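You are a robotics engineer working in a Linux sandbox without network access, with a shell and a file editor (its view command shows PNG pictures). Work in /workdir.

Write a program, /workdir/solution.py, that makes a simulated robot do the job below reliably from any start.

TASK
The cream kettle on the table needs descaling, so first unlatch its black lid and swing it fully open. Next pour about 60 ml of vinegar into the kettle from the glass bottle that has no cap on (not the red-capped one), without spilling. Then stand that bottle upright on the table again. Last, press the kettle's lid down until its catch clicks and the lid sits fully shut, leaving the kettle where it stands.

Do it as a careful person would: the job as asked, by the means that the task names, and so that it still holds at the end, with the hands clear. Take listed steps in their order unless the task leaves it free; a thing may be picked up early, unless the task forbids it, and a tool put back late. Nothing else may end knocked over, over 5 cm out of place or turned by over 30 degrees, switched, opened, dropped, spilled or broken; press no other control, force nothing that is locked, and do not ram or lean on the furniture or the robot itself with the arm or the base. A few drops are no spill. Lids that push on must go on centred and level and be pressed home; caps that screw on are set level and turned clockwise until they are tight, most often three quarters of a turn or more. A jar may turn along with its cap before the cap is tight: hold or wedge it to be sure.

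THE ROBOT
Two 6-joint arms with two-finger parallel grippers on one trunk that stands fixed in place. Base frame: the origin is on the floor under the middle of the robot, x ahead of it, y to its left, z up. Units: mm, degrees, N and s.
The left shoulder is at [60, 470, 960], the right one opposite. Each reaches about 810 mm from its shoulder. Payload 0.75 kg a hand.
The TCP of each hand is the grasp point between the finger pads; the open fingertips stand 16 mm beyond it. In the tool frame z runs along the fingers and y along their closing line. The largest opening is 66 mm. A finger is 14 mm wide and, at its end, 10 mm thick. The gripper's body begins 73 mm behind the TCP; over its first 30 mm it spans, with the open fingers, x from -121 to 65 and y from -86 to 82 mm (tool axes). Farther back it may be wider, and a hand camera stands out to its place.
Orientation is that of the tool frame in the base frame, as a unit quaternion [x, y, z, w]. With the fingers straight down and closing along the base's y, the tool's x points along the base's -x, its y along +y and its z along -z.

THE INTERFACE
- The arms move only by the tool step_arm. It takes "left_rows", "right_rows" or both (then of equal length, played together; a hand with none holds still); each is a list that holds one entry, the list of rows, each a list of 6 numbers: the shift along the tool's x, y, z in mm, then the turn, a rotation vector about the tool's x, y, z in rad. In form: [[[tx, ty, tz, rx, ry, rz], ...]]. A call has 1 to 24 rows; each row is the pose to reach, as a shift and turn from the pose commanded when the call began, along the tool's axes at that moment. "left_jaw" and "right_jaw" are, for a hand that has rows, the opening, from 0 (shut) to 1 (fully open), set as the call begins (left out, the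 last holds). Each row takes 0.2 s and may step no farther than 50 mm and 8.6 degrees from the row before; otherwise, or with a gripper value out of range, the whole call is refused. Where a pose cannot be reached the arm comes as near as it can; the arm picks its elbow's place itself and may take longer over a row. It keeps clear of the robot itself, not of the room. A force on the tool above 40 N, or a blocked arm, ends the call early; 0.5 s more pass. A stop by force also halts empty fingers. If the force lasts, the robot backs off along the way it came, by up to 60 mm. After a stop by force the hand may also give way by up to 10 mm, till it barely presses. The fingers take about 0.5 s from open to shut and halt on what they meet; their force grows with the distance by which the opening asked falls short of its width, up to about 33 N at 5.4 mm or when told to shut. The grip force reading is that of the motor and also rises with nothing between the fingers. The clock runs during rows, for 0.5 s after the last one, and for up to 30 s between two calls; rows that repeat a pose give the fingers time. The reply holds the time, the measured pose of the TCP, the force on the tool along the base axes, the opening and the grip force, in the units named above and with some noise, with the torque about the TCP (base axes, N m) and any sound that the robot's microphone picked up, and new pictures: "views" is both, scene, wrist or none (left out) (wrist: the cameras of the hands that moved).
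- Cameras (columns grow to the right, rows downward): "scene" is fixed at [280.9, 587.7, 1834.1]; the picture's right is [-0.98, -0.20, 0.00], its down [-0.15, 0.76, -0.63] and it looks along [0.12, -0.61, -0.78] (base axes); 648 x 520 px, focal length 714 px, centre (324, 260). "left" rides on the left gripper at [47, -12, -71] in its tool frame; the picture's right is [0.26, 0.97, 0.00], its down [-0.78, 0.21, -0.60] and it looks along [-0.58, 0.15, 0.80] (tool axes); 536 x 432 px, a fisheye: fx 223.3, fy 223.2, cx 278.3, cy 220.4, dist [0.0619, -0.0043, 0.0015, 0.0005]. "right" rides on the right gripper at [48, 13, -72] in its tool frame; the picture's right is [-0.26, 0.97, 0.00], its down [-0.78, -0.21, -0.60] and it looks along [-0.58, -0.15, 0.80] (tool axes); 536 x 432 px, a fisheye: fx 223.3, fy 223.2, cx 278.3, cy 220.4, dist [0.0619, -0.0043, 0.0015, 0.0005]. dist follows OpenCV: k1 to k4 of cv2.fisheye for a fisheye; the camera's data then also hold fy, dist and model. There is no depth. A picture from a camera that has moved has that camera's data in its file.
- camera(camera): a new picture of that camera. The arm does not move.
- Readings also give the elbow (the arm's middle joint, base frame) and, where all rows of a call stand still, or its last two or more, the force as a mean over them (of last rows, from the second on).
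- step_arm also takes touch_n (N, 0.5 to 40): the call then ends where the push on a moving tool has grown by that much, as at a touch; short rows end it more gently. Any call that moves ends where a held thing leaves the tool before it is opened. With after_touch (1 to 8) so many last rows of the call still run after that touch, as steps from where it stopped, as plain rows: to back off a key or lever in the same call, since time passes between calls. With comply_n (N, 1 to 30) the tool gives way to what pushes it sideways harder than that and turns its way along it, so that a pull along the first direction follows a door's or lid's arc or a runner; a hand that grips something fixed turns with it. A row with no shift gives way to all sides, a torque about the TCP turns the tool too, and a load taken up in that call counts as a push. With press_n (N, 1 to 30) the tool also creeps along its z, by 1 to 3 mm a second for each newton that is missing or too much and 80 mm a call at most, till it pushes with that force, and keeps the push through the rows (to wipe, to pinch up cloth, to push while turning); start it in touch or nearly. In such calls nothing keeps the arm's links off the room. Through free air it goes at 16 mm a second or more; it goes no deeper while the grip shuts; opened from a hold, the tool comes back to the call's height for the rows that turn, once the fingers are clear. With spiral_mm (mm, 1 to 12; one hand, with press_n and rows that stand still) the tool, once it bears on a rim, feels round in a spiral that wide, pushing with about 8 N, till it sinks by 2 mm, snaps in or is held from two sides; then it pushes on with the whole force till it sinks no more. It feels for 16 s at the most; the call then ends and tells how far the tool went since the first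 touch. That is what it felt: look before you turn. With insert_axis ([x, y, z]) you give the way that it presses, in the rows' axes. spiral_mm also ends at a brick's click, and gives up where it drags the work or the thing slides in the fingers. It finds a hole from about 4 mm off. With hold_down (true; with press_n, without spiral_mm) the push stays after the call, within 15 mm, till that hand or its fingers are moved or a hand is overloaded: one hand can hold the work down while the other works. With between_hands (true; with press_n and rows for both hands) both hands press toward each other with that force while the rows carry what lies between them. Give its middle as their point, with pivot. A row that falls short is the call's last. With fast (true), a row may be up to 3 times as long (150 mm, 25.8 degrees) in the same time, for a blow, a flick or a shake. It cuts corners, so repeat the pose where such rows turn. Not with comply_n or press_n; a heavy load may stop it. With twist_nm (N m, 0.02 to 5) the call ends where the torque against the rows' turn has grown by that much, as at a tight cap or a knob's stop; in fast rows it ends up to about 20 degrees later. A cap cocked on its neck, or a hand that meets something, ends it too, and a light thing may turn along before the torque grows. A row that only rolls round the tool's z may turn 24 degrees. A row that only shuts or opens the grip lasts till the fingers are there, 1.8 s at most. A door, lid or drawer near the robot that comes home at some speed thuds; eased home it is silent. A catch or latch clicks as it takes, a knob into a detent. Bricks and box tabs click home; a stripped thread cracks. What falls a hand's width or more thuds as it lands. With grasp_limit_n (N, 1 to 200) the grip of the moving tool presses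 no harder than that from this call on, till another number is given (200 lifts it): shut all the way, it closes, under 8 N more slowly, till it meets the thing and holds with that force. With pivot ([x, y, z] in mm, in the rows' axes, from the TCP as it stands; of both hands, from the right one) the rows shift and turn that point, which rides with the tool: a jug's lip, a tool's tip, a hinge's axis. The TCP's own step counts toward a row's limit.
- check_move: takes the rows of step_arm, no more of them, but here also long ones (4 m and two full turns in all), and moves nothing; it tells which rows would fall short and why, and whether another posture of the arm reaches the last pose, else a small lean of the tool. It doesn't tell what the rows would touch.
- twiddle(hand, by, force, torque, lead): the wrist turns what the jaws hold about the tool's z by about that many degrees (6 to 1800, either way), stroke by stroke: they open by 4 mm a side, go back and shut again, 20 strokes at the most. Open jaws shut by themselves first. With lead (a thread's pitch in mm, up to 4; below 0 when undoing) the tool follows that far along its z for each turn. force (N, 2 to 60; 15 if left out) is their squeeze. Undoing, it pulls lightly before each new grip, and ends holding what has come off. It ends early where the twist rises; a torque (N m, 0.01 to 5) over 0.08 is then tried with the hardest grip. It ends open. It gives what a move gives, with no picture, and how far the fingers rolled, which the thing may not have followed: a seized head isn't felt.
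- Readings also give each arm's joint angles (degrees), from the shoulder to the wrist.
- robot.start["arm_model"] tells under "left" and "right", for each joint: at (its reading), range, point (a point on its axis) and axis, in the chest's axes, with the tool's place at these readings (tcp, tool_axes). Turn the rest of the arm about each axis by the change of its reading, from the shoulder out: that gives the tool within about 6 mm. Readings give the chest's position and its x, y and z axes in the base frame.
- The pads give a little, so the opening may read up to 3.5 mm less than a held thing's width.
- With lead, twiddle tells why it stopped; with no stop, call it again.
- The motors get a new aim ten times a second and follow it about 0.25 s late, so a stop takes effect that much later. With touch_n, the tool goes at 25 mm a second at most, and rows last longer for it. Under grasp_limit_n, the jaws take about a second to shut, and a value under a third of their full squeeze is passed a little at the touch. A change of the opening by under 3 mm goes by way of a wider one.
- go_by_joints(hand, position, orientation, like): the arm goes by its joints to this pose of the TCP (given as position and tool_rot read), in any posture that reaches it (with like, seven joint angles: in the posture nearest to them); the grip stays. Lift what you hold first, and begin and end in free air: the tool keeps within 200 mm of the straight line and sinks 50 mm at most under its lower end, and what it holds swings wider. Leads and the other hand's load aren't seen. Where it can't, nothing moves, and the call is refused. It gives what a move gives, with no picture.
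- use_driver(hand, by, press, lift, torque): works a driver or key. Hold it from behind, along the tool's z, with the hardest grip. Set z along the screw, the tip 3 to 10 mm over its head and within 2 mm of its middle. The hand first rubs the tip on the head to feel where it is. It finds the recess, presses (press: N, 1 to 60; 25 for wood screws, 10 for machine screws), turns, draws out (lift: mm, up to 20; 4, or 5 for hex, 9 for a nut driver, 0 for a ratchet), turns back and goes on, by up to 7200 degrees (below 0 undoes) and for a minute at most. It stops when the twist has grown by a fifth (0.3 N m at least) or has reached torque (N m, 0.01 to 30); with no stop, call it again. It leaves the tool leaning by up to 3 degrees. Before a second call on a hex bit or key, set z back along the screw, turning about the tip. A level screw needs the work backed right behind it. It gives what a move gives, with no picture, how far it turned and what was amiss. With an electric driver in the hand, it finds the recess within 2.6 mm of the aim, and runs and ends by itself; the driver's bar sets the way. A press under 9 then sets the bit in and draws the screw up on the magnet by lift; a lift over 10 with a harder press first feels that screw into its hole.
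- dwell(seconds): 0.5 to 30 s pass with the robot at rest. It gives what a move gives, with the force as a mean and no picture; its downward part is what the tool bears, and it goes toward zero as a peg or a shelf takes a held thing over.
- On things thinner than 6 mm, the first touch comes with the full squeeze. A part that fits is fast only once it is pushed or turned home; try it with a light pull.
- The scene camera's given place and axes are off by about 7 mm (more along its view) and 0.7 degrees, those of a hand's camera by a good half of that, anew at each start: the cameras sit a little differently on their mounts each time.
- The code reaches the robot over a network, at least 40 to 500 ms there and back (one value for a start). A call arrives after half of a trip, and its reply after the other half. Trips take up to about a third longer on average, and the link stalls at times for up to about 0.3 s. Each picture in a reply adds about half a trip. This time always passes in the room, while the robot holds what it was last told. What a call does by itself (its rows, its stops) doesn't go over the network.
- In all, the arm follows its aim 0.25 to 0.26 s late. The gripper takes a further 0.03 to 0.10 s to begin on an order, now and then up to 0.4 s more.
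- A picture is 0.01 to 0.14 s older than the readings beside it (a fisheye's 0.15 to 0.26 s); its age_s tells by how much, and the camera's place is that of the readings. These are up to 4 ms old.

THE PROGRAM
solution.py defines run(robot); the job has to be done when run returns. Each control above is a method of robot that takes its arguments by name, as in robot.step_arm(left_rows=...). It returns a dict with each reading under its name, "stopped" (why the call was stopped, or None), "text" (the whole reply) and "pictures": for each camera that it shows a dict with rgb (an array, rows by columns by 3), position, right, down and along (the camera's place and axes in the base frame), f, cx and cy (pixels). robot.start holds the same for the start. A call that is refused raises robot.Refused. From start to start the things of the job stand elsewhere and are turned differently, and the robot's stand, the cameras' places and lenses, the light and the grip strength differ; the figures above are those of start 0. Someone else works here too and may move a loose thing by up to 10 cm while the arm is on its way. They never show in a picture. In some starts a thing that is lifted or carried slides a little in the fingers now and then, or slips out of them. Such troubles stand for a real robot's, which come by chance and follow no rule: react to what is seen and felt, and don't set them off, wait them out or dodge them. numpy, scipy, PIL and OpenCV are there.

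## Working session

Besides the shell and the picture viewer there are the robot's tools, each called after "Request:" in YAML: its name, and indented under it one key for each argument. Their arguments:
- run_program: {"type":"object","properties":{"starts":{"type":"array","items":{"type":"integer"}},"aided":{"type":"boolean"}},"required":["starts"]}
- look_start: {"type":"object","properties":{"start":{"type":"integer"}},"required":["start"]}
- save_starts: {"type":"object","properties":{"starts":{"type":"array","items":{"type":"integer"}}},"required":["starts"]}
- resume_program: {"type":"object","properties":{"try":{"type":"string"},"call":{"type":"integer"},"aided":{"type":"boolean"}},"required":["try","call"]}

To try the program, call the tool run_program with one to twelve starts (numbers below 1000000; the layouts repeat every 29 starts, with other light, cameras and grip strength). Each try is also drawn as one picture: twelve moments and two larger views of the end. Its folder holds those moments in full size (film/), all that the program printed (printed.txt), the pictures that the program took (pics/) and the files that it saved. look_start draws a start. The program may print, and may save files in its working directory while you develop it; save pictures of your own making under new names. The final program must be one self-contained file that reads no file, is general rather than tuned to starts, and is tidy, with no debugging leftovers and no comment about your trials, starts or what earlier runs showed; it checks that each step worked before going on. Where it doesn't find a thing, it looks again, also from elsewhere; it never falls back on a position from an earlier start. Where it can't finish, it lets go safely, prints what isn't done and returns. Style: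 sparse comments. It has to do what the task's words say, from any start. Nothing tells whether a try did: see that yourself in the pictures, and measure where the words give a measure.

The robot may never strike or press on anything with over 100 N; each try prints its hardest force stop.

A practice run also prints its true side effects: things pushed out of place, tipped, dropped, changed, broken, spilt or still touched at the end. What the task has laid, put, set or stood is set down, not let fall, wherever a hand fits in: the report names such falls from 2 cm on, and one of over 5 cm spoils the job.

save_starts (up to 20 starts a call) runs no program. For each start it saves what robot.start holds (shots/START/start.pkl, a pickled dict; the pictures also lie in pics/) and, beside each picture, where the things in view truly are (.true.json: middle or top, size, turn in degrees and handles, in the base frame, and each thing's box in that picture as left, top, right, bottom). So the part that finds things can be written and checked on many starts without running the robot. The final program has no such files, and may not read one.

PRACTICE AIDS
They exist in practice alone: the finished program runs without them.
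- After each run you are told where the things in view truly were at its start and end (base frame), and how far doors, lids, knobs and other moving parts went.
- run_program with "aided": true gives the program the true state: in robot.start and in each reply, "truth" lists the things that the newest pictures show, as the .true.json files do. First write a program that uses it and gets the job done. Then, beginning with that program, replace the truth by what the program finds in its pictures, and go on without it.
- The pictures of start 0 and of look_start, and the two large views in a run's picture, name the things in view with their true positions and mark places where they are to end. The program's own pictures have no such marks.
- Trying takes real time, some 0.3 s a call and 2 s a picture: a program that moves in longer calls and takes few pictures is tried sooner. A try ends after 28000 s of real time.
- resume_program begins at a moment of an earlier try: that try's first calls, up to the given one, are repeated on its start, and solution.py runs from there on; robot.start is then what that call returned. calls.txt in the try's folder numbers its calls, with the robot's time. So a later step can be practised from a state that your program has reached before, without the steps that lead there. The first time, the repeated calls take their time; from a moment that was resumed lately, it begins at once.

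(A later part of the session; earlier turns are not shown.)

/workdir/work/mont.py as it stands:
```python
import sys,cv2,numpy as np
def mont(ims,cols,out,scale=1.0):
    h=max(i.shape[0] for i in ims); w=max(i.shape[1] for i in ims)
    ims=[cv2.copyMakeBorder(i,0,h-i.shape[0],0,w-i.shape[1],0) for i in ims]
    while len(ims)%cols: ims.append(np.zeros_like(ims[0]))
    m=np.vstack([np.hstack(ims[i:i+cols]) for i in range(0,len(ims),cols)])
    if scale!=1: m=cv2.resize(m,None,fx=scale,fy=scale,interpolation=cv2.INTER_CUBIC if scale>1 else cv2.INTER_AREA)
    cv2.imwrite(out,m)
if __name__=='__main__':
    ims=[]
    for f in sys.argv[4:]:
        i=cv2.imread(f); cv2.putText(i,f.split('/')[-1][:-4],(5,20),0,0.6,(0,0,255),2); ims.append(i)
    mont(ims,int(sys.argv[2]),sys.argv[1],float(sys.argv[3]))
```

```bash
cd /workdir; cat src/c_shapes.py src/d_find.py src/e_arm.py
```

```text
# ---- The things, each in its own frame with the origin on the table ----

TABLE = 820.0
HINGE, KNOB, OPEN = np.array([58.0, 0, 199.0]), np.array([-14.5, 0, 220.5]), 82.0


def lid_frame(deg):
    return pose(p=HINGE) @ pose(turn(Y, deg)) @ pose(p=-HINGE)


KP = dict(r14=78.1, r30=77.8, r60=74.5, r100=70.1, r140=65.9, r170=61.7, r190=58.6, band=15.5, rband=78.4, rfoot=77.4, lr=56.2, lz=196.5, lt=2.8, chord=39.9, d45=204.5, d30=207.6, d15=208.8, kr=7.2, kz=220.1, kt=4.5, kx=-13.8, stem=5.2, ht=11.1, hz0=179.4, hz1=177.4, hx1=100.3, hx2=120.5, hz2=160.1, hx3=126.0, hz3=77.4, hx4=107.1, hz4=44.6, hz5=37.1, ga=12.2, gaz=-102.4, g0=33.3, g1=143.2, sx=80.1, s15=70.0, s30=59.9, s45=57.4, rim=58.9, rz=189.8, sz=194.1)
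BP = dict(r=28.2, z1=103.6, r120=23.9, r135=18.2, r150=13.4, r160=13.2, lip=13.1, lipz=183, ring=15.4, ringz=166.8, disc=26.9, foot=27.3, footz=1.3)


class Kettle:
    """x points to the handle; the setting is the lid's angle."""
    contrast, least, likely, sure = 0.2, 0.15, 0.25, 0.33
    p = KP

    @classmethod
    def outline(cls, eye, deg, p=None, raw=False):
        p = p or cls.p
        wall = np.array([[16, p['r14']], [30, p['r30']], [60, p['r60']], [100, p['r100']], [140, p['r140']], [170, p['r170']], [190, p['r190']]])
        sides = flanks(wall, 14, eye, kind=ANY)
        sides[:, WEIGHT] *= (sides[:, 2] < 150) | (sides[:, 0] > -40)
        a, b, c, d = np.array([p['hx1'], p['hz1']]), np.array([p['hx2'], p['hz2']]), np.array([p['hx3'], p['hz3']]), np.array([p['hx4'], p['hz4']])
        def bend(a, da, b, db):
            k = np.linalg.solve(np.column_stack([da, -db]), b - a); m = a + k[0] * da
            return [(1 - s) ** 2 * a + 2 * s * (1 - s) * m + s * s * b for s in np.linspace(0, 1, 4)]
        s0, e0 = np.array([66, p['hz0']]), np.array([84, p['hz5']])
        bar = np.insert(np.array([s0] + bend(a, a - s0, b, c - b) + bend(c, c - b, d, e0 - d) + [e0]), 1, 0, axis=1)
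        cls.bar = bar
        ang = np.linspace(-180, 180, 181)
        from scipy.interpolate import PchipInterpolator
        rr = PchipInterpolator([-180, -55, -42, -26, -12, 0, 12, 26, 42, 55, 180], [p['rim'], p['rim'], p['s45'], p['s30'], p['s15'], p['sx'], p['s15'], p['s30'], p['s45'], p['rim'], p['rim']])(ang)
        rim = np.column_stack([-rr * np.cos(np.radians(ang)), rr * np.sin(np.radians(ang)), p['rz'] + (p['sz'] - p['rz']) * (rr - p['rim']) / 23])
        lip = edges(*spaced(rim, 48), kind=ANY, weight=0.6)
        lip[:, 6:9] = UP
        lip[:, WEIGHT] *= lip[:, 0] < (50 if deg > 10 else -36)
        solid = np.vstack([sides, tube(*spaced(bar, 24), p['ht'], eye), lip])

        band, t, out = circle(p['rband'], p['band'], 44)
        foot = circle(p['rfoot'], 0, 44)[0]
        marks = [edges(band, t, UP - 0.3 * out), edges(foot, t, 0.3 * out - UP)]
        z = np.linspace(p['g0'] + 6, p['g1'] - 6, 7)
        r = np.interp(z, *wall.T) + 0.5
        for s in (-1, 1):
            P = np.column_stack([np.sqrt(r * r - p['ga'] ** 2), 0 * z + s * p['ga'], z])
            marks.append(moved(pose(turn(UP, p['gaz'])), edges(P, norm(np.gradient(P, axis=0)), s * Y)))
            h = p['g0'] if s < 0 else p['g1']
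            marks.append(edges(*circle(np.interp(h, *wall.T) + 0.5, h, 2, p['gaz'] - 5, p['gaz'] + 5)[:2], UP * s))
        marks = np.vstack(marks)
        marks[:, WEIGHT] *= np.sum(norm(marks[:, :2]) * norm(eye - marks[:, :3])[:, :2], 1) > -0.05 - 0.1 * (marks[:, 2] > 5)

        L = lid_frame(deg)
        e = apply(inv(L), eye)
        knob = np.array([p['kx'], 0, 0])
        half, w = math.degrees(math.acos(-p['chord'] / p['lr'])), math.sqrt(p['lr'] ** 2 - p['chord'] ** 2)
        dome = np.array([[p['lz'] + p['lt'], p['lr']], [p['d45'], 45], [p['d30'], 30], [p['d15'], 15]])
        top = flanks(dome, 8, e)
        top[:, WEIGHT] *= top[:, 0] > -p['chord']
        head = np.vstack([tube(*circle(p['kr'], p['kz'], 14)[:2], p['kt'], e - knob, kind=ANY),
                          flanks([[212, p['stem']], [217, p['stem']]], 2, e - knob)])
        head[:, :3] += knob
        lid = np.vstack([tube(*circle(p['lr'], p['lz'], 36, -half, half)[:2], p['lt'], e), top,
                         tube(*spaced([[-p['chord'], -w, p['lz']], [-p['chord'], w, p['lz']]], 9), p['lt'], e), head])
        lid[:, 9:12] = np.cross(Y, lid[:, :3] - HINGE) * math.pi / 180
        E = np.vstack([marks, solid, moved(L, lid)])
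        if raw:
            return E

        start = E[:, :3] + 1.5 * norm(E[:, 6:9])
        start[:len(marks)] = marks[:, :3] + 2 * norm(marks[:, :3] * [1, 1, 0])
        t = np.r_[np.arange(-120, -10, 5), np.arange(-10, 10, 2), np.arange(10, 160, 5)]
        Q = start[:, None] + t[:, None] * norm(eye - start)[:, None]
        body = to_revolved(Q, np.vstack([[0, p['rfoot'] - 1], wall, [193, 57]])) < -0.5
        body &= (Q[..., 2] < 150) | (np.hypot(Q[..., 0], Q[..., 1]) > 53)
        in_lid = apply(inv(L), Q)
        plate = np.vstack([[p['lz'] - p['lt'], p['lr']], [p['lz'], p['lr'] + p['lt']], dome])
        black = (to_revolved(in_lid, plate) < 0) & (in_lid[..., 0] > -p['chord'] - p['lt'])
        black |= to_polyline(Q, np.vstack([[55, 0, 180], bar[1:-1], [72, 0, 38]])) < p['ht'] - 1
        black |= to_polyline(Q, [HINGE - 15 * Y, HINGE + 15 * Y]) < 5
        cap = np.hypot(np.maximum(np.hypot(in_lid[..., 0] - knob[0], in_lid[..., 1]) - p['kr'], 0), in_lid[..., 2] - p['kz']) < p['kt']
        behind = (black | cap)[:, t < 0] & (np.cumsum(body[:, t < 0][:, ::-1], 1)[:, ::-1] == 0)
        behind[:len(marks)] = False
        behind[-len(head):] = cap[-len(head):, t < 0]
        E[-len(head):, WEIGHT] *= np.where(black[-len(head):].any(1), 0.5, 1)
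        E[:, WEIGHT] *= ~(body | black | cap)[:, t >= 0].any(1) & ~behind.any(1)
        return E


class Bottle:
    """The setting is the height of the vinegar."""
    contrast, least, likely, sure = 0.07, 0.15, 0.25, 0.33
    p = BP

    @classmethod
    def outline(cls, eye, level, p=None, raw=False):
        p = p or cls.p
        wall = [[4, p['r']], [p['z1'], p['r']], [120, p['r120']], [135, p['r135']], [150, p['r150']], [160, p['r160']]]
        lip = edges(*circle(p['lip'], p['lipz'], 16)[:2], kind=DARK if eye[2] > 230 else ANY)
        ring = edges(*circle(p['ring'], p['ringz'], 20)[:2], kind=LIGHT if eye[2] > 230 else ANY, weight=1.5)
        foot = edges(*circle(p['foot'], p['footz'], 24)[:2], kind=ANY, weight=0.7)
        disc = edges(*circle(p['disc'], level, 32))
        disc[:, 9:12] = UP
        for E, limit in ((ring, -0.3), (foot, 0.0)):
            E[:, WEIGHT] *= np.sum(norm(E[:, :2]) * norm(eye - E[:, :3])[:, :2], 1) > limit
        disc[:, WEIGHT] *= level > 0 and norm(eye - UP * level)[2] > 0.15
        return np.vstack([flanks(wall, 22, eye, kind=ANY, weight=0.7), flanks([[168, p['lip']], [181, p['lip']]], 2, eye, kind=ANY, weight=0.7), lip, ring, foot, disc])


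# ---- The hands ----

MOUNT = {side: pose(Rotation.from_matrix([[0.256 * k, -0.7758, -0.5769], [0.9667, 0.2054 * k, 0.1526 * k],
                                          [0, -0.5967, 0.8025]]).as_matrix(), [48.2, -12.7 * k, -72.5])
         for side, k in (('left', 1), ('right', -1))}


def on_finger(s, opening, x, z, out=0.0):
    return [x, s * (opening / 2 + out + 0.085 * (16 - z)), z]


class Fingers:
    """The fingers' edges as the hand's own camera sees them; the setting is the opening."""
    contrast = 0.6

    @staticmethod
    def outline(eye, opening):
        parts = []
        for s in (-1, 1):
            pieces = [((-1.6, 16.1), (-22.9, -48), [-1, -s / 2, 0], 16), ((8.8, 16.1), (-1.6, 16.1), [0, -0.3 * s, 1], 3)]
            if s * eye[1] < 0:
                pieces += [((8.8, 16.1), (22.2, -30), [1, 0, 0.3], 12), ((4, -56), (16, -56), UP, 4)]
            else:
                pieces += [((8.8, 16.1), (22.2, -30, 5), [1, s / 2, 0.5], 12)]
            parts += [edges(*spaced([on_finger(s, opening, *a), on_finger(s, opening, *b)], n), bright)
                      for a, b, bright, n in pieces]
        return np.vstack(parts)


def hand_view(pic, tool, mount, opening):
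    """A hand camera's picture, less what the fingers and the lens's border hide."""
    view = View(pic, tool, mount)
    free = cv2.circle(np.zeros_like(view.usable), tuple(int(c) for c in view.c), 262, 1, -1)
    shape = [(8.8, 16, 2), (22, -30, 8), (27, -40, 16), (30, -50, 22), (24, -72, 24), (-22, -72, 0), (-23, -48, 0), (-1.6, 16, 0)]
    for s in (-1, 1):
        for deep in (0, 1):
            corners = [on_finger(s, opening, x, z, out * deep) for x, z, out in shape + shape[:1]]
            uv = view.pixels(apply(inv(mount), spaced(corners, 150)[0]))
            cv2.fillPoly(free, [uv.round().astype(np.int32)], 0)
    view.usable &= cv2.erode(free, np.ones((9, 9), np.uint8))
    return view


def fit_mount(side, pic, opening):
    """Where the camera truly sits on the hand, from the fingers in its picture."""
    mount = MOUNT[side]
    fit = Fit(View(pic, mount), Fingers, np.eye(4), opening, [3, 2, 5, 0.35, 0.35, 0.35, 0, 0, 0, 0]).search(tries=2000)
    return inv(fit.held), fit.share


# ---- Finding the things anywhere on the table ----

REGION = np.array([[200.0, -540.0], [740.0, 450.0]])
SCENE_ERROR, HAND_ERROR = [5, 5, 9, 0.5, 0.5, 0.5], [8, 8, 8, 3, 3, 3]
FULL = 82.0


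def body_error(view):
    return SCENE_ERROR if view.dist is None else HAND_ERROR


def colour_at(fit, points):
    uv = fit.view.pixels(apply(fit.in_camera(fit.x), points))
    return sample(fit.view.smooth, uv[None])[0][fit.view.shows(uv)]


def find_kettle(view, lid=0.0, region=REGION):
    fits = []
    for p, _ in scan(view, Kettle, lid, *region, TABLE, 7.5, 4, 3):
        turns = [(scan(view, Kettle, lid, p - 45, p + 44, TABLE, 4.5, 3, 1, yaw), yaw) for yaw in range(0, 360, 15)]
        for _, place, yaw in sorted([(-best[0][1], tuple(best[0][0]), yaw) for best, yaw in turns if best])[:2]:
            fits.append(Fit(view, Kettle, pose(turn(UP, yaw), place), lid, body_error(view) + [15, 15, 10, 0]).refine())
    best = max(fits, key=lambda fit: fit.merit, default=None)
    return best and Fit(view, Kettle, best.place, lid, body_error(view) + [4, 4, 6, 0]).search()


def capped(fit):
    rgb = colour_at(fit, np.vstack([circle(r, z, 6)[0] for r in (4, 10) for z in (172, 180)]))
    return np.sum(rgb[:, 0] > 1.5 * rgb[:, 1:].max(1) + 10) > 5


def find_bottle(view, level=FULL, region=REGION):
    fits = [Fit(view, Bottle, pose(p=p), level, body_error(view) + [8, 8, 0, 3]).refine((4, 3, 3, 2, 2))
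            for p, _ in scan(view, Bottle, level, *region, TABLE, 3, 2, 8)]
    return max((fit for fit in fits if not capped(fit)), key=lambda fit: fit.merit, default=None)


# ---- Driving an arm ----

class Trouble(Exception):
    pass


class Arm:
    """Moves so that the readings, not the commands, follow a path: it allows for sag and joint friction."""

    def __init__(self, robot, side):
        self.robot, self.side, self.heard = robot, side, ''
        self.read(robot.start)
        self.aim, self.home = self.at.copy(), self.q.copy()
        self.trim, self.drag = np.zeros(6), np.zeros(6)
        pic = robot.start['pictures'][side]
        self.given = inv(self.at) @ View(pic).body
        self.mount = fit_mount(side, pic, self.opening)[0]

    def read(self, reply):
        side = self.side
        self.at = pose(Rotation.from_quat(reply[side + '_tool_rot']).as_matrix(), reply[side + '_position'])
        self.q = np.delete(reply[side + '_joint angles'], 2) * SIGNS[side]
        self.q = min(postures(side, self.at, -3) + [self.q + 0.5], key=lambda q: np.abs(q - self.q).sum())
        self.opening, self.force = reply[side + '_opening'], np.array(reply[side + '_wrist_force'])
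        self.heard += reply['text']

    def send(self, aims, opening=None, **options):
        rows, last = [], self.aim
        for T in aims:
            rows += line(last, T, 48, 8.3)[:-1] + [T]
            last = T
        if opening is not None:
            options[self.side + '_jaw'] = min(opening / 66, 1.0)
        for i in range(0, len(rows), 24):
            steps = [inv(self.aim) @ T for T in rows[i:i + 24]]
            options[self.side + '_rows'] = [[[float(v) for v in (*D[:3, 3], *rotvec(D[:3, :3]))] for D in steps]]
            reply = self.robot.step_arm(**options)
            self.read(reply)
            self.aim = rows[i:i + 24][-1]
            if reply['stopped'] or 'out of reach' in reply['text']:
                trace('STOPPED', reply['stopped'], reply['text'][:300])
                self.aim = self.at.copy()
                raise Trouble('the %s arm stopped short: %s' % (self.side, reply['stopped'] or 'out of reach'))

    def run(self, qs, learn=0.5, **options):
        """Follow a path of joint angles."""
        aims, last = [], self.q
        for q in qs:
            self.drag, last = np.clip(self.drag + (q - last) / 0.3, -1, 1), q
            out = np.linalg.norm((forward(self.side, q)[2] - SHOULDER[self.side])[:2])
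            friction, sag = np.array([0.05, 0.0021 * out, 0.35, 0.1, 0.25, 0.1]), Y[:2] * 0.004 * (out - 150)
            ahead = q + self.trim + friction * self.drag - np.r_[sag, 0, 0, 0, 0]
            aims.append(forward(self.side, np.clip(ahead, LOW + 0.5, HIGH - 0.5))[0])
        self.send(aims + aims[-1:], **options)
        self.trim = np.clip(self.trim + learn * np.clip(last - self.q, -1.5, 1.5), -4, 4)
        trace('run', self.side, len(qs), 'at', self.at[:3, 3].round(1), 'err', (self.at - forward(self.side, last)[0])[:3, 3].round(1), (self.q - last).round(2), 'trim', self.trim.round(1), 'F', self.force, 'open', self.opening)

    def glide(self, path, **options):
        qs = follow(self.side, path, self.q)
        if qs is None:
            raise Trouble('the %s arm cannot follow its path' % self.side)
        self.run(qs, **options)

    def move(self, T, mm=22.0, deg=5.0, within=None, **options):
        self.glide(line(self.at, T, mm, deg), **options)
        for _ in range(4 if within else 0):
            if gap(self.at, T)[0] > within:
                self.glide([T])

    def grip(self, opening, rows=5, **options):
        self.send([self.aim] * rows, opening, **options)

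    def look(self):
        reply = self.robot.camera(camera=self.side)
        pic, self.heard = reply['pictures'][self.side], self.heard + reply['text']
        return hand_view(pic, View(pic).body @ inv(self.given), self.mount, self.opening)
```

```bash
cd /workdir; cat src/f_world.py src/g_plan.py
```

```text
# ---- Keeping clear ----

def block(lo, hi, step=20):
    axes = [np.linspace(a, b, math.ceil((b - a) / step) + 1) for a, b in zip(lo, hi)]
    P = np.stack(np.meshgrid(*axes, indexing='ij'), -1).reshape(-1, 3)
    return P[((P == lo) | (P == hi)).sum(1) > 1]


def balls(points, radius=0.0):
    return np.column_stack([points, np.broadcast_to(radius, len(points))])


def carried(T, S):
    return balls(apply(T, S[:, :3]), S[:, 3])


def finger_balls(opening):
    return balls([[3 + k * (5.2 + 0.3 * (16 - max(z, -40))), s * (opening / 2 + out * (6 + 0.3 * (16 - z))), z]
                  for z in (16, 4, -10, -25, -40, -60) for k in (-1, 1) for s in (-1, 1) for out in (0, 1)])


PALM = balls(np.vstack([block((-30, -86, -103), (30, 86, -73)), block((30, -30, -100), (65, 30, -64)),
                        block((-121, -22, -125), (-75, 22, -76)), block((-75, -14, -135), (-30, 14, -100))]))
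OPEN_FINGERS = finger_balls(66)
POT = np.array([[0, 79], [30, 79], [190, 60], [196, 60.0]])
DOME = np.array([[194, 59], [199, 58], [204.5, 45], [207.6, 30], [209, 15.0]])
GLASS = np.array([[0, 29], [105, 29], [150, 14], [183, 16.0]])
GLASS_BALLS = balls(np.outer([15, 45, 75, 100, 125, 150, 171], UP), [31, 31, 31, 30, 25, 16, 17])


def to_plate(P):
    return np.maximum(to_revolved(P, DOME), -43 - P[:, 0])


def limbs(side, q):
    """The tool's pose, and balls round the upper arm, the forearm and the wrist."""
    T, elbow, wrist = forward(side, q)
    chain = [np.linspace(SHOULDER[side], elbow, 6)[1:], np.linspace(elbow, wrist, 8)[1:],
             apply(T, [[0, 0, -165], [0, 0, -130]])]
    return T, balls(np.vstack(chain), 42.0)


def whole_arm(side, q):
    T, links = limbs(side, q)
    return np.vstack([links, carried(T, PALM[::3]), carried(T, OPEN_FINGERS[::3])])


def between(S, others):
    return (cdist(S[:, :3], others[:, :3]) - S[:, 3:] - others[:, 3]).min()


def to_pot(P):
    handle = to_polyline(P, [[55, 0, 180], [108, 0, 177], [121, 0, 160], [126, 0, 65], [107, 0, 45], [75, 0, 37]]) - 13
    spout = to_polyline(P, [[-45, -25, 186], [-73, 0, 188], [-45, 25, 186]]) - 9
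    switch = to_polyline(P, [[35, -66, 22], [56, -106, 22]]) - 18
    return np.min([to_revolved(P, POT), handle, spout, switch], 0)


class Thing:
    """place is where it stands; seen is where the readings of the arm that last looked put it."""

    def __init__(self, shape, setting):
        self.shape, self.setting = shape, setting
        self.place = self.seen = shift(2000, 0, TABLE)


class World:
    def __init__(self):
        self.kettle, self.bottle = Thing(Kettle, 0.0), Thing(Bottle, FULL)
        self.holder, self.load = None, None

    def room(self, S, lid=None, ignore=''):
        """The least distance from these balls to the table, the clutter at its back and the things."""
        P, far = S[:, :3], max(self.kettle.place[0, 3], self.bottle.place[0, 3]) + 130
        d = [P[:, 2] - TABLE - 15 * (P[:, 0] < 220), np.maximum(far - P[:, 0], P[:, 2] - TABLE - 130), P[:, 0] + 100]
        if not self.holder and ignore != 'bottle':
            d.append(to_revolved(apply(inv(self.bottle.place), P), GLASS))
        d, P = np.min(d, 0), apply(inv(self.kettle.place), P)
        near = np.linalg.norm(P - [20, 0, 160], axis=1) < 260
        if near.any():
            on_lid = apply(inv(lid_frame(self.kettle.setting if lid is None else lid)), P[near])
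            lid_parts = [to_plate(on_lid), np.linalg.norm(on_lid - KNOB, axis=1) - 12] if ignore != 'lid' else []
            d[near] = np.min([d[near], to_pot(P[near])] + lid_parts, 0)
        return (d - S[:, 3]).min()

    def arm_room(self, side, q, others=None, lid=None, fingers=True):
        """The room round an arm and its load."""
        T, links = limbs(side, q)
        palm = carried(T, PALM)
        S = [links, palm] + [carried(T, OPEN_FINGERS)] * fingers
        if self.holder == side:
            S.append(carried(T @ self.load, GLASS_BALLS))
        S, own = np.vstack(S), between(palm, links[:11]) + 15
        return min(self.room(S, lid), own if own < 15 else 200, 200 if others is None else between(S, others) - 15)


# ---- Planning ----

REACH, SWING = 598.0, 85.0
KNOB_OPENING, GRIP_HEIGHT = 48.0, 85.0
JOINT_STEP = np.array([3.5, 3.5, 4.5, 7, 7, 7])


def leaned(side, T, reach=REACH):
    """The pose, turned about the fingertips as far as it takes to bring the wrist within reach."""
    tip, length = apply(T, [0, 0, 9]), HAND + 9
    way = SHOULDER[side] - tip
    allowed = (way @ way + length ** 2 - reach ** 2) / (2 * np.linalg.norm(way) * length)
    over = math.degrees(math.acos(np.clip(-T[:3, 2] @ norm(way), -1, 1)) - math.acos(np.clip(allowed, -1, 1)))
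    return T if over <= 0 else pose(p=tip) @ pose(turn(np.cross(way, T[:3, 2]), over)) @ pose(p=-tip) @ T


def tracks(side, path):
    """The ways in which an arm can follow a path, each with a cost for coming near its limits."""
    for q in postures(side, path[0], 2):
        qs = follow(side, path, q, 2, 45)
        if qs is not None:
            spare, bend = min((qs - LOW).min(), (HIGH - qs).min()), np.abs(qs[:, 4]).min()
            yield qs, max(0, 12 - spare) * 1.5 + max(0, 20 - bend) + np.abs(np.diff(qs, axis=0)).max() / 10


def cheapest(options, judge, enough=12):
    """Options come with a least cost; judge yields (further cost, plan) pairs. Returns (cost, plan) or None."""
    best, found = None, 0
    for cost, option in sorted(options, key=lambda o: o[0]):
        if best and (cost >= best[0] or found >= enough):
            break
        for more, plan in judge(option):
            found += 1
            if not best or cost + more < best[0]:
                best = cost + more, plan
    return best


def timed(corners, pace=1.0):
    """Rows of joint angles through the corners, easing in and out."""
    corners = np.array(corners)
    s = np.r_[0, np.cumsum(np.abs(np.diff(corners, axis=0) / JOINT_STEP).max(1) / pace + 1e-6)]
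    steps = np.r_[0.3, 0.65, np.ones(max(0, math.ceil(s[-1] - 1.9))), 0.65, 0.3]
    return np.column_stack([np.interp(np.cumsum(steps) / steps.sum() * s[-1], s, c) for c in corners.T])


def route(world, side, q0, q1, others, wanted=45.0):
    """Corners of a free way between two postures. A held bottle stays about upright."""
    ends = [(forward(side, q)[0], world.arm_room(side, q, others) - 3) for q in (q0, q1)]

    def free(corners, wanted):
        qs = timed(corners)
        for i in np.argsort(np.abs(np.arange(len(qs)) - len(qs) / 2) % 4, kind='stable'):
            T = forward(side, qs[i])[0]
            if world.holder == side and (T @ world.load)[2, 2] < 0.8:
                return False
            if world.arm_room(side, qs[i], others) < min([wanted] + [room + 0.2 * gap(T, E)[0] for E, room in ends]):
                return False
        return True

    def raised(q, mm):
        near = postures(side, leaned(side, shift(0, 0, mm) @ forward(side, q)[0], 580))
        return [min(near, key=lambda other: np.abs(other - q).sum())] if near else []

    rng = np.random.default_rng(0)
    ways = [[q0, q1]] + [[q0] + raised(q0, a) + raised(q1, b) + [q1] for a in (0, 50, 100, 170) for b in (0, 50, 100, 170)]
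    for _ in range(250):
        scatter = rng.uniform(0.3, 1.3) * np.array([18, 18, 22, 35, 30, 35])
        vias = [q0 + u * (q1 - q0) + rng.normal(size=6) * scatter - [0, 8, 0, 0, 0, 0]
                for u in np.sort(rng.uniform(size=rng.integers(1, 3)))]
        ways.append([q0] + [np.clip(q, LOW + [8, 8, 25, 8, 8, 8], HIGH - 8) for q in vias] + [q1])
    ways.sort(key=lambda corners: len(timed(corners)))
    for share in (1.0, 0.6):
        for corners in ways:
            if free(corners, wanted * share):
                return corners
    raise Trouble('no free way for the %s arm' % side)


def knob_grasp(azimuth, dip, roll):
    return pose(tool_axes(azimuth, dip, roll), KNOB) @ shift(-3, 0, -9)


def at_knob(side, K, grasp, lid, back=0.0, reach=REACH):
    return leaned(side, leaned(side, K @ lid_frame(lid) @ grasp, reach) @ shift(0, 0, -back), reach)


def plan_lid(world, start, choices=None):
    """Which arm takes the knob, and how: (cost, (side, (azimuth, dip, roll), posture 80 mm short of it))."""
    K, end = world.kettle.place, SWING if start < 40 else 0.0
    stages = [(start, 80), (start, 35)] + [(a, 0) for a in np.linspace(start, end, 8)] + [(end, 35), (end, 70)]
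    fingers = finger_balls(26)
    options = []
    for side, how in choices or [(side, (azimuth, dip, roll)) for side in SHOULDER for azimuth in range(0, 360, 10)
                                 for dip in (15, 20, 25, 30, 40, 50, 60, 70, 80, 90) for roll in (0, 180)]:
        G = knob_grasp(*how)
        lean = max(gap(K @ lid_frame(a) @ G, at_knob(side, K, G, a, 0, REACH - 12))[1] for a in (0, SWING / 2, SWING))
        if lean < 28:
            options.append((lean + max(0, 40 - how[1]) * 0.2 + 6 * (how[1] < 50 and how[2] == 0), (side, how)))

    def judge(option):
        side, G = option[0], knob_grasp(*option[1])
        path = [at_knob(side, K, G, lid, back, REACH - 12) for lid, back in stages]
        for qs, cost in tracks(side, path):
            room = over_lid = 200
            for (lid, _), T, q in zip(stages, path, qs):
                room = min(room, world.arm_room(side, q, lid=lid, fingers=False),
                           world.room(carried(T, OPEN_FINGERS), lid, 'lid'))
                over_lid = min(over_lid, to_plate(apply(inv(K @ lid_frame(lid)) @ T, fingers[:, :3])).min())
                if room < 7 or over_lid < -3:
                    break
            else:
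                yield cost + max(0, 20 - room) + 2 * max(0, 3 - over_lid), (*option, qs[0])

    return cheapest(options, judge, 60)


def bottle_grasp(azimuth):
    return pose(tool_axes(azimuth, 10), [0, 0, GRIP_HEIGHT]) @ shift(-3, 0, 4)


def plan_pick(world, side):
    """(cost, (azimuth, posture from which the hand looks at the bottle))."""
    B = world.bottle.place
    ahead = bearing(B[:3, 3] - SHOULDER[side])

    def judge(azimuth):
        G = bottle_grasp(azimuth)
        path = [shift(0, 0, up) @ B @ G @ shift(0, 0, -back) for up, back in ((50, 120), (0, 80), (0, 40), (0, 0), (40, 0), (80, 0))]
        if all(leaned(side, T, REACH - 15) is T for T in path):
            for qs, cost in tracks(side, path):
                arms = [np.vstack([links, carried(T, PALM), carried(T, OPEN_FINGERS)]) for T, links in (limbs(side, q) for q in qs)]
                room = min(world.room(S, ignore='bottle') for S in arms)
                if room > 8:
                    yield cost + max(0, 30 - room) + abs(qs[3, 3]) / 20, (azimuth, qs[0])

    return cheapest([(abs(off) / 10, ahead + off) for off in range(-80, 81, 10)], judge, 40)


def pouring(K, load, how, tilt):
    """The tool's pose for a tilt of the bottle. It lies on that side of the kettle, at that height, spun so far."""
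    side, spin, height = how
    own = load @ pose(turn(UP, bearing(inv(load)[:3, 2]) - spin))
    away = max(0.0, 1 - tilt / 70)
    middle = heading(side) * (20 + 183 - GRIP_HEIGHT + 35 * away) + UP * (height + 20 * away)
    return K @ pose(turn(UP, side) @ turn(Y, -tilt), middle) @ shift(0, 0, -GRIP_HEIGHT) @ inv(own)


def plan_pour(world, side, load):
    """(cost, (how, posture with the bottle still upright)); low pours from a level hand cost least."""
    K, tilts = world.kettle.place, (0, 15, 30, 45, 60, 75, 92)
    hand = np.vstack([PALM, OPEN_FINGERS, carried(load, GLASS_BALLS), balls([[0, 0, -130], [0, 0, -165], [0, 0, -200]], 42)])
    options = [(0.3 * (height - 240) + 0.3 * abs(abs(spin) - 90), (at, spin, height)) for at in range(0, 360, 10)
               for spin in (-120, -105, -90, -75, 75, 90, 105, 120) for height in range(240, 361, 10)]

    def judge(how):
        last = pouring(K, load, how, tilts[-1])
        if leaned(side, last, REACH - 15) is not last or world.room(carried(last, hand)) < 16:
            return
        path = [pouring(K, load, how, tilt) for tilt in tilts]
        if all(leaned(side, T, REACH - 15) is T for T in path):
            for qs, cost in tracks(side, path):
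                room = min(min(world.arm_room(side, q) for q in qs), min(world.room(carried(T, hand)) for T in path))
                if room >= 16:
                    yield cost + 0.8 * max(0, 24 - room), (how, qs[0])

    return cheapest(options, judge, 40)


def plan_view(world, side, target, sights, others, distance, elevation, azimuths):
    """A posture from which a hand looks at the target and sees those points. Azimuths come with their costs."""
    def judge(option):
        azimuth, dip, roll = option
        T = pose(tool_axes(azimuth + 180, dip, roll), target) @ shift(0, 0, 72 - distance)
        if leaned(side, T) is not T:
            return
        rays = np.linspace(sights, apply(T, MOUNT[side][:3, 3]), 16)[2:-2].transpose(1, 0, 2)
        for q in postures(side, T, 6):
            room = world.arm_room(side, q, others)
            if room > 25:
                hidden = np.mean([min(world.room(balls(ray)), between(balls(ray), others) - 10) < 0 for ray in rays])
                yield 40 * hidden + 0.3 * max(0, 45 - room) + np.abs(q[3::2]).sum() / 60 + 0.5 * max(0, 15 - abs(q[4])), q

    return cheapest([(cost + 0.3 * abs(off), (azimuth, elevation + off + 11 * (1 if roll == 0 else -1), roll))
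                     for cost, azimuth in azimuths for off in (-14, -7, 0, 7, 14) for roll in (0, 180)], judge, 30)


def plan_gauge(world, side, watcher, avoid=()):
    """(cost, (posture that holds the bottle up, posture from which the other hand looks at the vinegar))."""
    sign = 1 if side == 'right' else -1

    def judge(option):
        place, azimuth = option
        B = pose(turn(UP, azimuth - bearing(inv(world.load)[:3, 2])), place)
        T = B @ inv(world.load)
        for q in postures(side, T, 6) if leaned(side, T) is T else []:
            if world.arm_room(side, q) > 35 and abs(q[4]) > 12 and abs(q[3]) < 100:
                view = plan_view(world, watcher, place + 80 * UP, apply(B, circle(12, 62, 4)[0]), whole_arm(side, q), 210, 38,
                                 [(abs(off - 90) / 10, azimuth + sign * (180 - off)) for off in (60, 75, 90, 105, 120)])
                if view and all(np.abs(view[1] - old).max() > 15 for old in avoid):
                    yield view[0], (q, view[1])

    return cheapest([(abs(x - 400) / 40 + abs(y - 150) / 30 + z / 30, (np.array([x, -sign * y, TABLE + z]), sign * azimuth))
                     for x in (260, 330, 400, 470) for y in (90, 150, 210, 270) for z in (60, 110, 160, 210)
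                     for azimuth in (10, 35)], judge, 4)
```

```bash
cd /workdir; cat src/h_job.py; cat work/dev.py work/u2.py work/build.sh work/p.sh
```

```text
# ---- The job ----

WANTED_ML, ML_PER_MM, ML_PER_DEGREE, FIRST_TILT = 60.0, 2.29, 13.0, 84.5
NEAR = [4, 4, 4, 1.5, 1.5, 1.5, 0, 0, 0]


class Job:
    def __init__(self, robot):
        self.robot, self.world = robot, World()
        self.arms = {side: Arm(robot, side) for side in SHOULDER}
        self.kettle, self.bottle = self.world.kettle, self.world.bottle
        self.busy, self.known, self.pressed = None, False, False
        self.full, self.poured, self.pours = None, 0.0, []
        self.pour_plan = self.gauge_plan = self.aimed = None

    def other(self, arm):
        return self.arms['left' if arm.side == 'right' else 'right']

    def go(self, arm, q, **options):
        if options or np.abs(q - arm.q).max() > 2:
            others = whole_arm(self.other(arm).side, self.other(arm).q)
            arm.run(timed(route(self.world, arm.side, arm.q, q, others)), **options)

    def park(self):
        for arm in self.arms.values():
            if arm.side != self.world.holder:
                self.go(arm, arm.home)

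    # Looking

    def scene(self):
        return View(self.robot.camera(camera='scene')['pictures']['scene'])

    def views(self):
        """Pictures of the table, from more and more places."""
        yield self.scene()
        for x, y, z, azimuth, dip in ((300, 330, 1240, 35, 65), (330, 130, 1220, 50, 55), (200, 200, 1220, 10, 55)):
            for arm in self.arms.values():
                sign = 1 if arm.side == 'left' else -1
                if arm.side != self.world.holder:
                    self.go(arm, postures(arm.side, pose(tool_axes(-sign * azimuth, dip), [x, sign * y, z]))[0])
                    yield arm.look()
                    yield self.scene()
                    self.go(arm, arm.home)

    def locate(self):
        missing = [self.kettle] + [self.bottle] * (not self.world.holder)
        for view in self.views():
            for thing in missing[:]:
                if thing is self.kettle:
                    fit = max((find_kettle(view, lid) for lid in ((0.0, OPEN) if self.pours or self.busy else (0.0,))), key=merit)
                else:
                    fit = find_bottle(view, thing.setting)
                fit and show(fit, 'locate')
                if merit(fit) > thing.shape.sure:
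                    thing.place, thing.setting = fit.place, fit.setting if thing is self.kettle else thing.setting
                    missing.remove(thing)
            if not missing:
                self.known = True
                return self.park()
        raise Trouble('cannot find the ' + missing[0].shape.__name__.lower())

    def sight(self, arm, thing):
        """The first look from a new posture. The thing may have been moved since it was last seen."""
        view = arm.look()
        fit = Fit(view, thing.shape, thing.place, thing.setting, HAND_ERROR + [14, 14, 3 * (thing is self.kettle), 0]).search()
        show(fit, 'sight')
        if fit.merit < thing.shape.sure:
            find = find_kettle if thing is self.kettle else find_bottle
            fit = max(fit, find(view, thing.setting, thing.place[:2, 3] + [[-135], [135]]), key=merit)
            show(fit, 'wide')
        if fit.merit < thing.shape.likely:
            raise Trouble('the %s is not where it was' % thing.shape.__name__.lower())
        thing.place, thing.seen = fit.place, view.body @ fit.held
        return fit

    def track(self, arm, thing, play=0.0):
        view = arm.look()
        fit = Fit(view, thing.shape, thing.seen, thing.setting, NEAR + [play]).search()
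        show(fit, 'track')
        if fit.merit < thing.shape.least:
            raise Trouble('lost sight of the ' + thing.shape.__name__.lower())
        thing.seen, thing.setting = view.body @ fit.held, fit.setting
        return fit

    def close_in(self, arm, thing, target, stops):
        """Approach along the fingers, looking at each stop; target gives the pose so far short of the thing."""
        self.busy = arm
        for back in stops:
            arm.move(target(back), 10 if back < 30 else 20, within=1.5 if back < 30 else 3)
            self.track(arm, thing)
        if gap(arm.at, target(0))[0] > 2:
            arm.move(target(0), 8, within=2)

    def back_off(self, arm, opening=66.0, mm=70.0):
        arm.grip(opening, 4)
        for step in (35, mm - 35):
            arm.move(leaned(arm.side, arm.at @ shift(0, 0, -step)), 12)

    # The lid

    def take_knob(self):
        """Returns the arm, and its pose as a function of the lid's angle."""
        plan = None
        for _ in range(4):
            cost, (side, how, q) = plan = need(plan_lid(self.world, self.kettle.setting), 'the knob')
            trace('lid plan', cost, side, how)
            arm = self.arms[side]
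            self.go(self.other(arm), self.other(arm).home)
            self.go(arm, q, opening=KNOB_OPENING)
            before = self.kettle.place
            self.sight(arm, self.kettle)
            plan = plan_lid(self.world, self.kettle.setting, [(side, how)])
            if plan and plan[0] < cost + 8 and gap(before, self.kettle.place)[0] < 45:
                break
        else:
            raise Trouble('no steady way to the knob')

        def on_knob(lid, back=0.0):
            return at_knob(side, self.kettle.seen, knob_grasp(*how), lid, back)

        self.close_in(arm, self.kettle, lambda back: on_knob(self.kettle.setting, back), (45, 22, 0))
        arm.grip(0)
        if not 17 < arm.opening < 28:
            raise Trouble('missed the knob')
        self.track(arm, self.kettle)
        return arm, on_knob

    def swing(self, arm, on_knob, start, end):
        angles = np.linspace(start, end, math.ceil(abs(end - start) / 6.1) + 1)
        for i, (a, b) in enumerate(zip(angles, angles[1:])):
            arm.glide([on_knob(lid) for lid in np.linspace(a, b, 4)[1:]])
            self.kettle.setting = float(np.clip(self.kettle.setting + b - a, 0, OPEN))
            if arm.opening < 12:
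                raise Trouble('the knob slipped')
            if i % 2 and i < len(angles) - 2:
                self.track(arm, self.kettle, 3)
        self.kettle.setting = min(end, OPEN)

    def let_go_of_knob(self, arm):
        """Returns the lid's angle as seen afterwards."""
        self.back_off(arm, KNOB_OPENING)
        self.busy, view = None, arm.look()
        fit = max((Fit(view, Kettle, self.kettle.seen, lid, NEAR + [4]).search() for lid in (0.0, OPEN)), key=merit)
        show(fit, 'after')
        self.kettle.setting = OPEN if fit.setting > 40 else 0.0
        if fit.merit < Kettle.least:
            raise Trouble('cannot see the lid')
        return fit.setting

    def open_lid(self):
        arm, on_knob = self.take_knob()
        self.swing(arm, on_knob, 0.0, SWING)
        arm.heard = ''
        if self.let_go_of_knob(arm) < OPEN - 8 or 'click' in arm.heard:
            raise Trouble('the lid did not stay open')
        self.park()

    def shut_lid(self):
        arm, on_knob = self.take_knob()
        arm.heard, was_open = '', self.kettle.setting > 40
        self.swing(arm, on_knob, self.kettle.setting, 0.0)
        rest, least = arm.aim, 3
        for depth in range(1, 11):
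            clicked = 'click' in arm.heard
            if clicked and depth > least or not was_open and depth > 6:
                break
            least = least if clicked else max(least, depth + 1)
            arm.send([shift(0, 0, -3 * depth) @ rest] * 2)
            trace('press', depth, arm.at[:3, 3].round(1), arm.force)
        arm.send([rest] * 2)
        if self.let_go_of_knob(arm) > 3 or was_open and 'click' not in arm.heard:
            raise Trouble('the catch did not take')
        self.pressed = True

    # The bottle

    def take_bottle(self):
        world = self.world
        for _ in range(4):
            for side in sorted(SHOULDER, key=lambda side: np.linalg.norm(SHOULDER[side] - self.bottle.place[:3, 3])):
                plan = plan_pick(world, side)
                if plan:
                    break
            arm, before = self.arms[side], self.bottle.place
            self.go(arm, need(plan, 'the bottle')[1][1], opening=66)
            if capped(self.sight(arm, self.bottle)):
                raise Trouble('that bottle has a cap on')
            if gap(before, self.bottle.place)[0] < 45:
                break
        G = bottle_grasp(need(plan_pick(world, side), 'the bottle')[1][0])
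        self.close_in(arm, self.bottle, lambda back: self.bottle.seen @ G @ shift(0, 0, -back), (85, 50, 25, 0))
        arm.grip(0)
        if not 52 < arm.opening < 62:
            raise Trouble('missed the bottle')
        world.load, world.holder = self.track(arm, self.bottle).held, side
        self.stood, self.light, self.busy = arm.at @ world.load, (arm.trim.copy(), arm.q.copy()), None
        self.pour_plan = self.gauge_plan = self.aimed = None
        arm.trim += [0, -0.6, 0, 0, -0.3, 0]
        arm.move(shift(0, 0, 70) @ arm.at, 8)

    def check_load(self, arm):
        """See whether the bottle has slid in the fingers."""
        if not 52 < arm.opening < 62:
            raise Trouble('the bottle is not in the fingers')
        view = arm.look()
        was = view.body @ self.world.load
        fit = Fit(view, Bottle, was, self.bottle.setting, [5, 1, 4, 1, 4, 1, 0, 0, 0, 0]).search()
        show(fit, 'load')
        mm, deg = gap(*(T @ shift(0, 0, GRIP_HEIGHT) for T in (fit.held, self.world.load)))
        trace('slid', mm, deg)
        if fit.merit > Bottle.least and (mm > 2 or deg > 1.5):
            self.world.load, self.aimed = fit.held, None

    def gauge(self, arm):
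        """The height of the vinegar in the bottle, as the other hand sees it."""
        watcher = self.other(arm)
        self.gauge_plan = self.gauge_plan or need(plan_gauge(self.world, arm.side, watcher.side), 'a view of the vinegar')[1]
        self.go(arm, self.gauge_plan[0])
        self.go(watcher, self.gauge_plan[1])
        self.check_load(arm)
        view = watcher.look()
        B = arm.at @ self.world.load
        trace('GAUGE', B.tolist())
        fit = max((Fit(view.about(B @ shift(0, 0, 90), view.body @ view.mount), Bottle, B, level, [12, 12, 12, 3, 3, 0, 0, 0, 0, 4]).search()
                   for level in (self.bottle.setting, self.bottle.setting - 8)), key=merit)
        show(fit, 'gauge')
        extra_views(self, arm, watcher, B)
        return fit.setting

    def take_aim(self, arm, watcher):
        """The other hand sees the bottle and the kettle together, which tells where the kettle is for this arm."""
        view = watcher.look()
        kettle = Fit(view, Kettle, self.kettle.seen, OPEN, NEAR + [0]).search()
        show(kettle, 'aim')
        B = self.kettle.place @ inv(self.aimed) @ arm.at @ self.world.load
        view = view.about(B @ shift(0, 0, 120), self.kettle.place @ inv(kettle.in_camera(kettle.x)))
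        fit = Fit(view, Bottle, B, -1, [9, 9, 9, 2.5, 2.5, 0, 0, 0, 0, 0]).search()
        show(fit, 'aim')
        if min(kettle.merit - Kettle.least, fit.merit - Bottle.least) < 0:
            raise Trouble('cannot see the bottle over the kettle')
        self.aimed = arm.at @ self.world.load @ inv(view.body @ fit.held) @ self.kettle.place
        trace('AIMED', (inv(self.aimed) @ arm.at @ self.world.load).round(3).tolist())

    def plan_pouring(self, arm, watcher):
        world, K = self.world, self.kettle.place
        cost, (how, q) = need(plan_pour(world, arm.side, world.load), 'the kettle with the bottle')
        path = [pouring(K, world.load, how, tilt) for tilt in (0, 30, 60, 90)]
        others = np.vstack([whole_arm(arm.side, p) for p in follow(arm.side, path, q, jump=90)])
        sights = np.vstack([apply(path[2] @ world.load, np.outer([20, 110, 140, 165, 183], UP)), apply(K, [[0, 0, 215]])])
        swept = np.vstack([carried(T @ world.load, GLASS_BALLS) for T in path])
        view = plan_view(world, watcher.side, (sights[2] + sights[-1]) / 2 - 25 * UP, sights, others, 310, 28,
                         [(0, azimuth) for azimuth in range(0, 360, 15)])
        trace('pour plan', cost, how, view and view[0])
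        self.pour_plan = how, q, need(view, 'a view of the kettle')[1], K

    def pour(self):
        arm = self.arms[self.world.holder]
        watcher = self.other(arm)
        if self.full is None:
            self.full = self.bottle.setting = self.gauge(arm)
        for _ in range(3):
            if not self.pour_plan:
                self.plan_pouring(arm, watcher)
            how, q, watching, planned = self.pour_plan
            self.go(watcher, watching)
            before = self.kettle.place, self.kettle.seen
            self.sight(watcher, self.kettle)
            if self.aimed is not None and gap(before[1], self.kettle.seen)[0] < 7:
                self.kettle.place = before[0]
                break
            self.aimed = None
            if gap(planned, self.kettle.place)[0] < 15:
                break
            self.pour_plan = None
        fresh = self.aimed is None
        if fresh:
            self.aimed = self.kettle.place

        def tip(start, end, step):
            arm.glide([pouring(self.aimed, self.world.load, how, tilt)
                       for tilt in np.linspace(start, end, math.ceil(abs(end - start) / step) + 1)[1:]])

        self.go(arm, q)
        if fresh:
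            self.take_aim(arm, watcher)
        arm.move(pouring(self.aimed, self.world.load, how, 0), 10)
        tip(0, 60, 5)
        if fresh:
            self.take_aim(arm, watcher)
        tip(60, 74, 3)
        tip(74, 78, 2)
        tilt = next_tilt(self.pours)
        tip(78, tilt, 0.5)
        watcher.look(); trace('POURING', tilt, truth('vinegar bottle'), truth('kettle'), 'read tilt', math.degrees(math.acos((inv(self.aimed) @ arm.at @ self.world.load)[2, 2])))
        self.robot.dwell(seconds=5)
        watcher.look()
        tip(tilt, 74, 2)
        tip(74, 0, 5)
        self.bottle.setting = self.gauge(arm)
        self.poured = (self.full - self.bottle.setting) * ML_PER_MM
        self.pours.append((tilt, self.poured))
        trace('POURS', self.pours)

    def stand_bottle(self):
        world = self.world
        arm = self.arms[world.holder]
        self.park()
        trim, q = self.light
        above = postures(arm.side, shift(0, 0, 60) @ self.stood @ inv(world.load))
        self.go(arm, min(need(above, 'the place of the bottle'), key=lambda other: np.abs(other - q).sum()))
        self.check_load(arm)
        down = self.stood @ inv(world.load)
        arm.move(shift(0, 0, 14) @ down, 10, within=2)
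        arm.move(down, 3)
        for share in (0.5, 1.0):
            arm.trim += share * (trim - arm.trim)
            arm.glide([shift(0, 0, -1.5) @ down], learn=0)
        for depth in (4, 7, 10):
            if arm.at[2, 3] > down[2, 3] + 1:
                arm.glide([shift(0, 0, -depth) @ down], learn=0)
        trace('set down', (arm.at - down)[:3, 3].round(1))
        self.bottle.seen, self.busy = arm.at @ world.load, arm
        arm.grip(66, grasp_limit_n=200)
        world.holder = None
        self.back_off(arm, mm=90)
        self.busy = None
        self.track(arm, self.bottle)
        self.park()

    # The whole

    def enough(self):
        return self.poured > WANTED_ML - 4 or len(self.pours) >= 6

    def next_step(self):
        if not self.known:
            return self.locate
        if not self.enough() and self.kettle.setting > 40:
            return self.pour if self.world.holder else self.take_bottle
        if self.world.holder:
            return self.stand_bottle
        return self.shut_lid if self.enough() else self.open_lid

    def recover(self):
        if self.world.holder and self.arms[self.world.holder].opening < 45:
            self.busy, self.world.holder = self.arms[self.world.holder], None
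        if self.busy:
            self.back_off(self.busy)
        self.park()
        self.known = False


def merit(fit):
    return fit.merit if fit else -1.0


def need(plan, what):
    if not plan:
        raise Trouble('cannot reach ' + what)
    return plan


def next_tilt(pours):
    if not pours:
        return FIRST_TILT
    tilt, ml = pours[-1]
    return tilt + (2.5 if ml < 5 else min(WANTED_ML - ml, max(18, 0.65 * (WANTED_ML - ml))) / ML_PER_DEGREE)


def run(robot):
    job, troubles = Job(robot), 0
    while not job.pressed and troubles < 3:
        try:
            step = job.next_step()
            trace('STEP', step.__name__)
            step()
        except Trouble as trouble:
            print('Trouble:', trouble)
            troubles += 1
            job.recover()
    job.park()


import pickle, time
np.set_printoptions(suppress=True, linewidth=220)
LOG, SHOTS, CLOCK, FITS = [], [], [0], []
def trace(*a):
    print('#%d %ds' % (len(LOG), CLOCK[0]), *a, flush=True)
def truth(name):
    for _, _, r in LOG[::-1]:
        for t in r.get('truth') or []:
            if t['name'] == name:
                return t
    return {}
COL=[(0,0,255),(0,200,0),(255,0,255),(255,128,0)]
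def show(fit, text=''):
    v=fit.view; E=moved(fit.in_camera(fit.x),fit.outline()); uv,n=v.project(E); ok=v.shows(uv)
    im=(255*(v.rgb[:,:,::-1]/255.)**.75).astype(np.uint8); lo=np.array([0,0]); uv,n,E=uv[ok],n[ok],E[ok]
    if len(uv):
        lo=np.maximum(uv.min(0)-15,0).astype(int); hi=np.minimum(uv.max(0)+15,im.shape[1::-1]).astype(int); im=im[lo[1]:hi[1],lo[0]:hi[0]]
    sc=400/max(im.shape[:2]); im=cv2.resize(im,None,fx=sc,fy=sc,interpolation=cv2.INTER_CUBIC)
    for p,m,k in zip((uv-lo+.5)*sc-.5,n,E[:,KIND]):
        t=np.array([-m[1],m[0]])*2.2
        cv2.line(im,tuple(((p-t)*16).astype(int)),tuple(((p+t)*16).astype(int)),COL[int(k)],1,cv2.LINE_AA,4)
    im=cv2.copyMakeBorder(im,0,max(0,400-im.shape[0]),0,max(0,400-im.shape[1]),0)[:400,:400].copy()
    cv2.putText(im,'%d %s %.2f %.1f'%(len(LOG),text,fit.merit,fit.setting),(4,18),0,0.6,(0,0,255),2,cv2.LINE_AA)
    SHOTS.append(im); FITS.append(dict(call=len(LOG)-1, tag=text, shape=fit.shape.__name__, body=v.body, mount=v.mount, start=fit.start, setting0=fit.setting0, spread=fit.spread, x=fit.x, merit=fit.merit, usable=np.packbits(v.usable), fisheye=v.dist is not None))
    trace('FIT', text, fit.shape.__name__, 'merit %.2f share %.2f support %.0f' % (fit.merit, fit.share, fit.support), 'x', fit.x.round(1), 'setting %.1f' % fit.setting, 'lid', truth('kettle lid').get('now'), truth('kettle').get('centre'), truth('kettle').get('yaw'), truth('kettle').get('tilt'), truth('vinegar bottle').get('centre'), truth('vinegar bottle').get('tilt'))
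class Spy:
    def __init__(self, robot):
        self.robot, self.start, self.Refused = robot, robot.start, robot.Refused
        LOG.append(('start', {}, robot.start))
    def __getattr__(self, name):
        def call(**kw):
            r = getattr(self.robot, name)(**kw)
            LOG.append((name, kw, r)); CLOCK[0] = r.get('clock', CLOCK[0])
            if 'heard' in r['text']: trace('HEARD', [l for l in r['text'].split('\n') if 'heard' in l])
            return r
        return call
def extra_views(job, arm, watcher, B):
    job.robot.camera(camera='scene'); trace('truth', truth('vinegar bottle'))
_run = run
def run(robot):
    try:
        _run(Spy(robot))
    finally:
        slim = lambda r: dict(r, pictures={c: dict(p, rgb=None) for c, p in (r.get('pictures') or {}).items()})
        pickle.dump(([(m, kw, slim(r)) for m, kw, r in LOG], FITS), open('log.pkl', 'wb'))
        for k in range(0, len(SHOTS), 20):
            ims = SHOTS[k:k + 20]; ims += [ims[0] * 0] * (-len(ims) % 5)
            cv2.imwrite('fits%d.jpg' % (k // 20), np.vstack([np.hstack(ims[i:i + 5]) for i in range(0, len(ims), 5)]))
import json,pickle,sys,glob,time,os
sys.path.insert(0,'/workdir/work')
from mont import mont
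for _f in sorted(glob.glob('/workdir/src/[a-y]_*.py')): exec(compile(open(_f).read(),_f,'exec'))
np.set_printoptions(suppress=True, linewidth=200)
def start(i):
    s=pickle.load(open(f'/workdir/shots/{i}/start.pkl','rb')); t={}
    for c in ['left','right','scene']:
        for th in json.load(open(f'/workdir/shots/{i}/pics/000_{c}.true.json'))['things']: t[th['name']]=th
    return s,t
def tool(r,c): return pose(Rotation.from_quat(r[c+'_tool_rot']).as_matrix(),r[c+'_position'])
def gam(im,g=0.55): return (255*(np.clip(im,0,255)/255.)**g).astype(np.uint8)
def kpose(t):
    pv=np.array(t['kettle lid']['pivot'],float); k=np.array(t['kettle']['centre'],float)
    h=heading(t['kettle']['yaw']); p=((pv-58*h)+(k-28*h))/2
    return pose(turn(UP,t['kettle']['yaw']),[p[0],p[1],820])
def bpose(t): c=t['vinegar bottle']['centre']; return shift(c[0],c[1],820)
COL=[(0,0,255),(0,200,0),(255,0,255),(255,128,0)]
def overlay(fit,size=480,g=0.75,text='',crop=True,pad=12):
    v=fit.view; E=moved(fit.in_camera(fit.x),fit.outline()); uv,n=v.project(E); ok=v.shows(uv)
    im=gam(v.rgb[:,:,::-1],g); lo=np.array([0,0]); uv,n,E=uv[ok],n[ok],E[ok]
    if crop and len(uv):
        lo=np.maximum(uv.min(0)-pad,0).astype(int); hi=np.minimum(uv.max(0)+pad,im.shape[1::-1]).astype(int); im=im[lo[1]:hi[1],lo[0]:hi[0]]
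    sc=size/max(im.shape[:2]); im=cv2.resize(im,None,fx=sc,fy=sc,interpolation=cv2.INTER_CUBIC)
    for p,m,k in zip((uv-lo+.5)*sc-.5,n,E[:,KIND]):
        t=np.array([-m[1],m[0]])*2.2
        cv2.line(im,tuple(((p-t)*16).astype(int)),tuple(((p+t)*16).astype(int)),COL[int(k)],1,cv2.LINE_AA,4)
    cv2.putText(im,text,(4,16),0,0.5,(0,0,255),1,cv2.LINE_AA)
    return im
def trace(*a): print('   ',*a)
def show(*a): pass
#!/bin/bash
cd /workdir && cat src/[a-y]_*.py work/dev.py "$@" > solution.py && python3 -m py_compile solution.py && python3 -m pyflakes solution.py 2>/dev/null
#!/bin/bash
# compact view of a run's print-out
grep -v " run \(left\|right\) " /workdir/runs/$1*/printed.txt | grep -v "^#.*GAUGE\|AIMED\| truth " | sed -e 's/share [0-9.]* //; s/  */ /g; s/\.0,/,/g; s/\.0\]/]/g; s/-0\. /0 /g; s/0\. /0 /g' | cut -c1-${2:-200}
```

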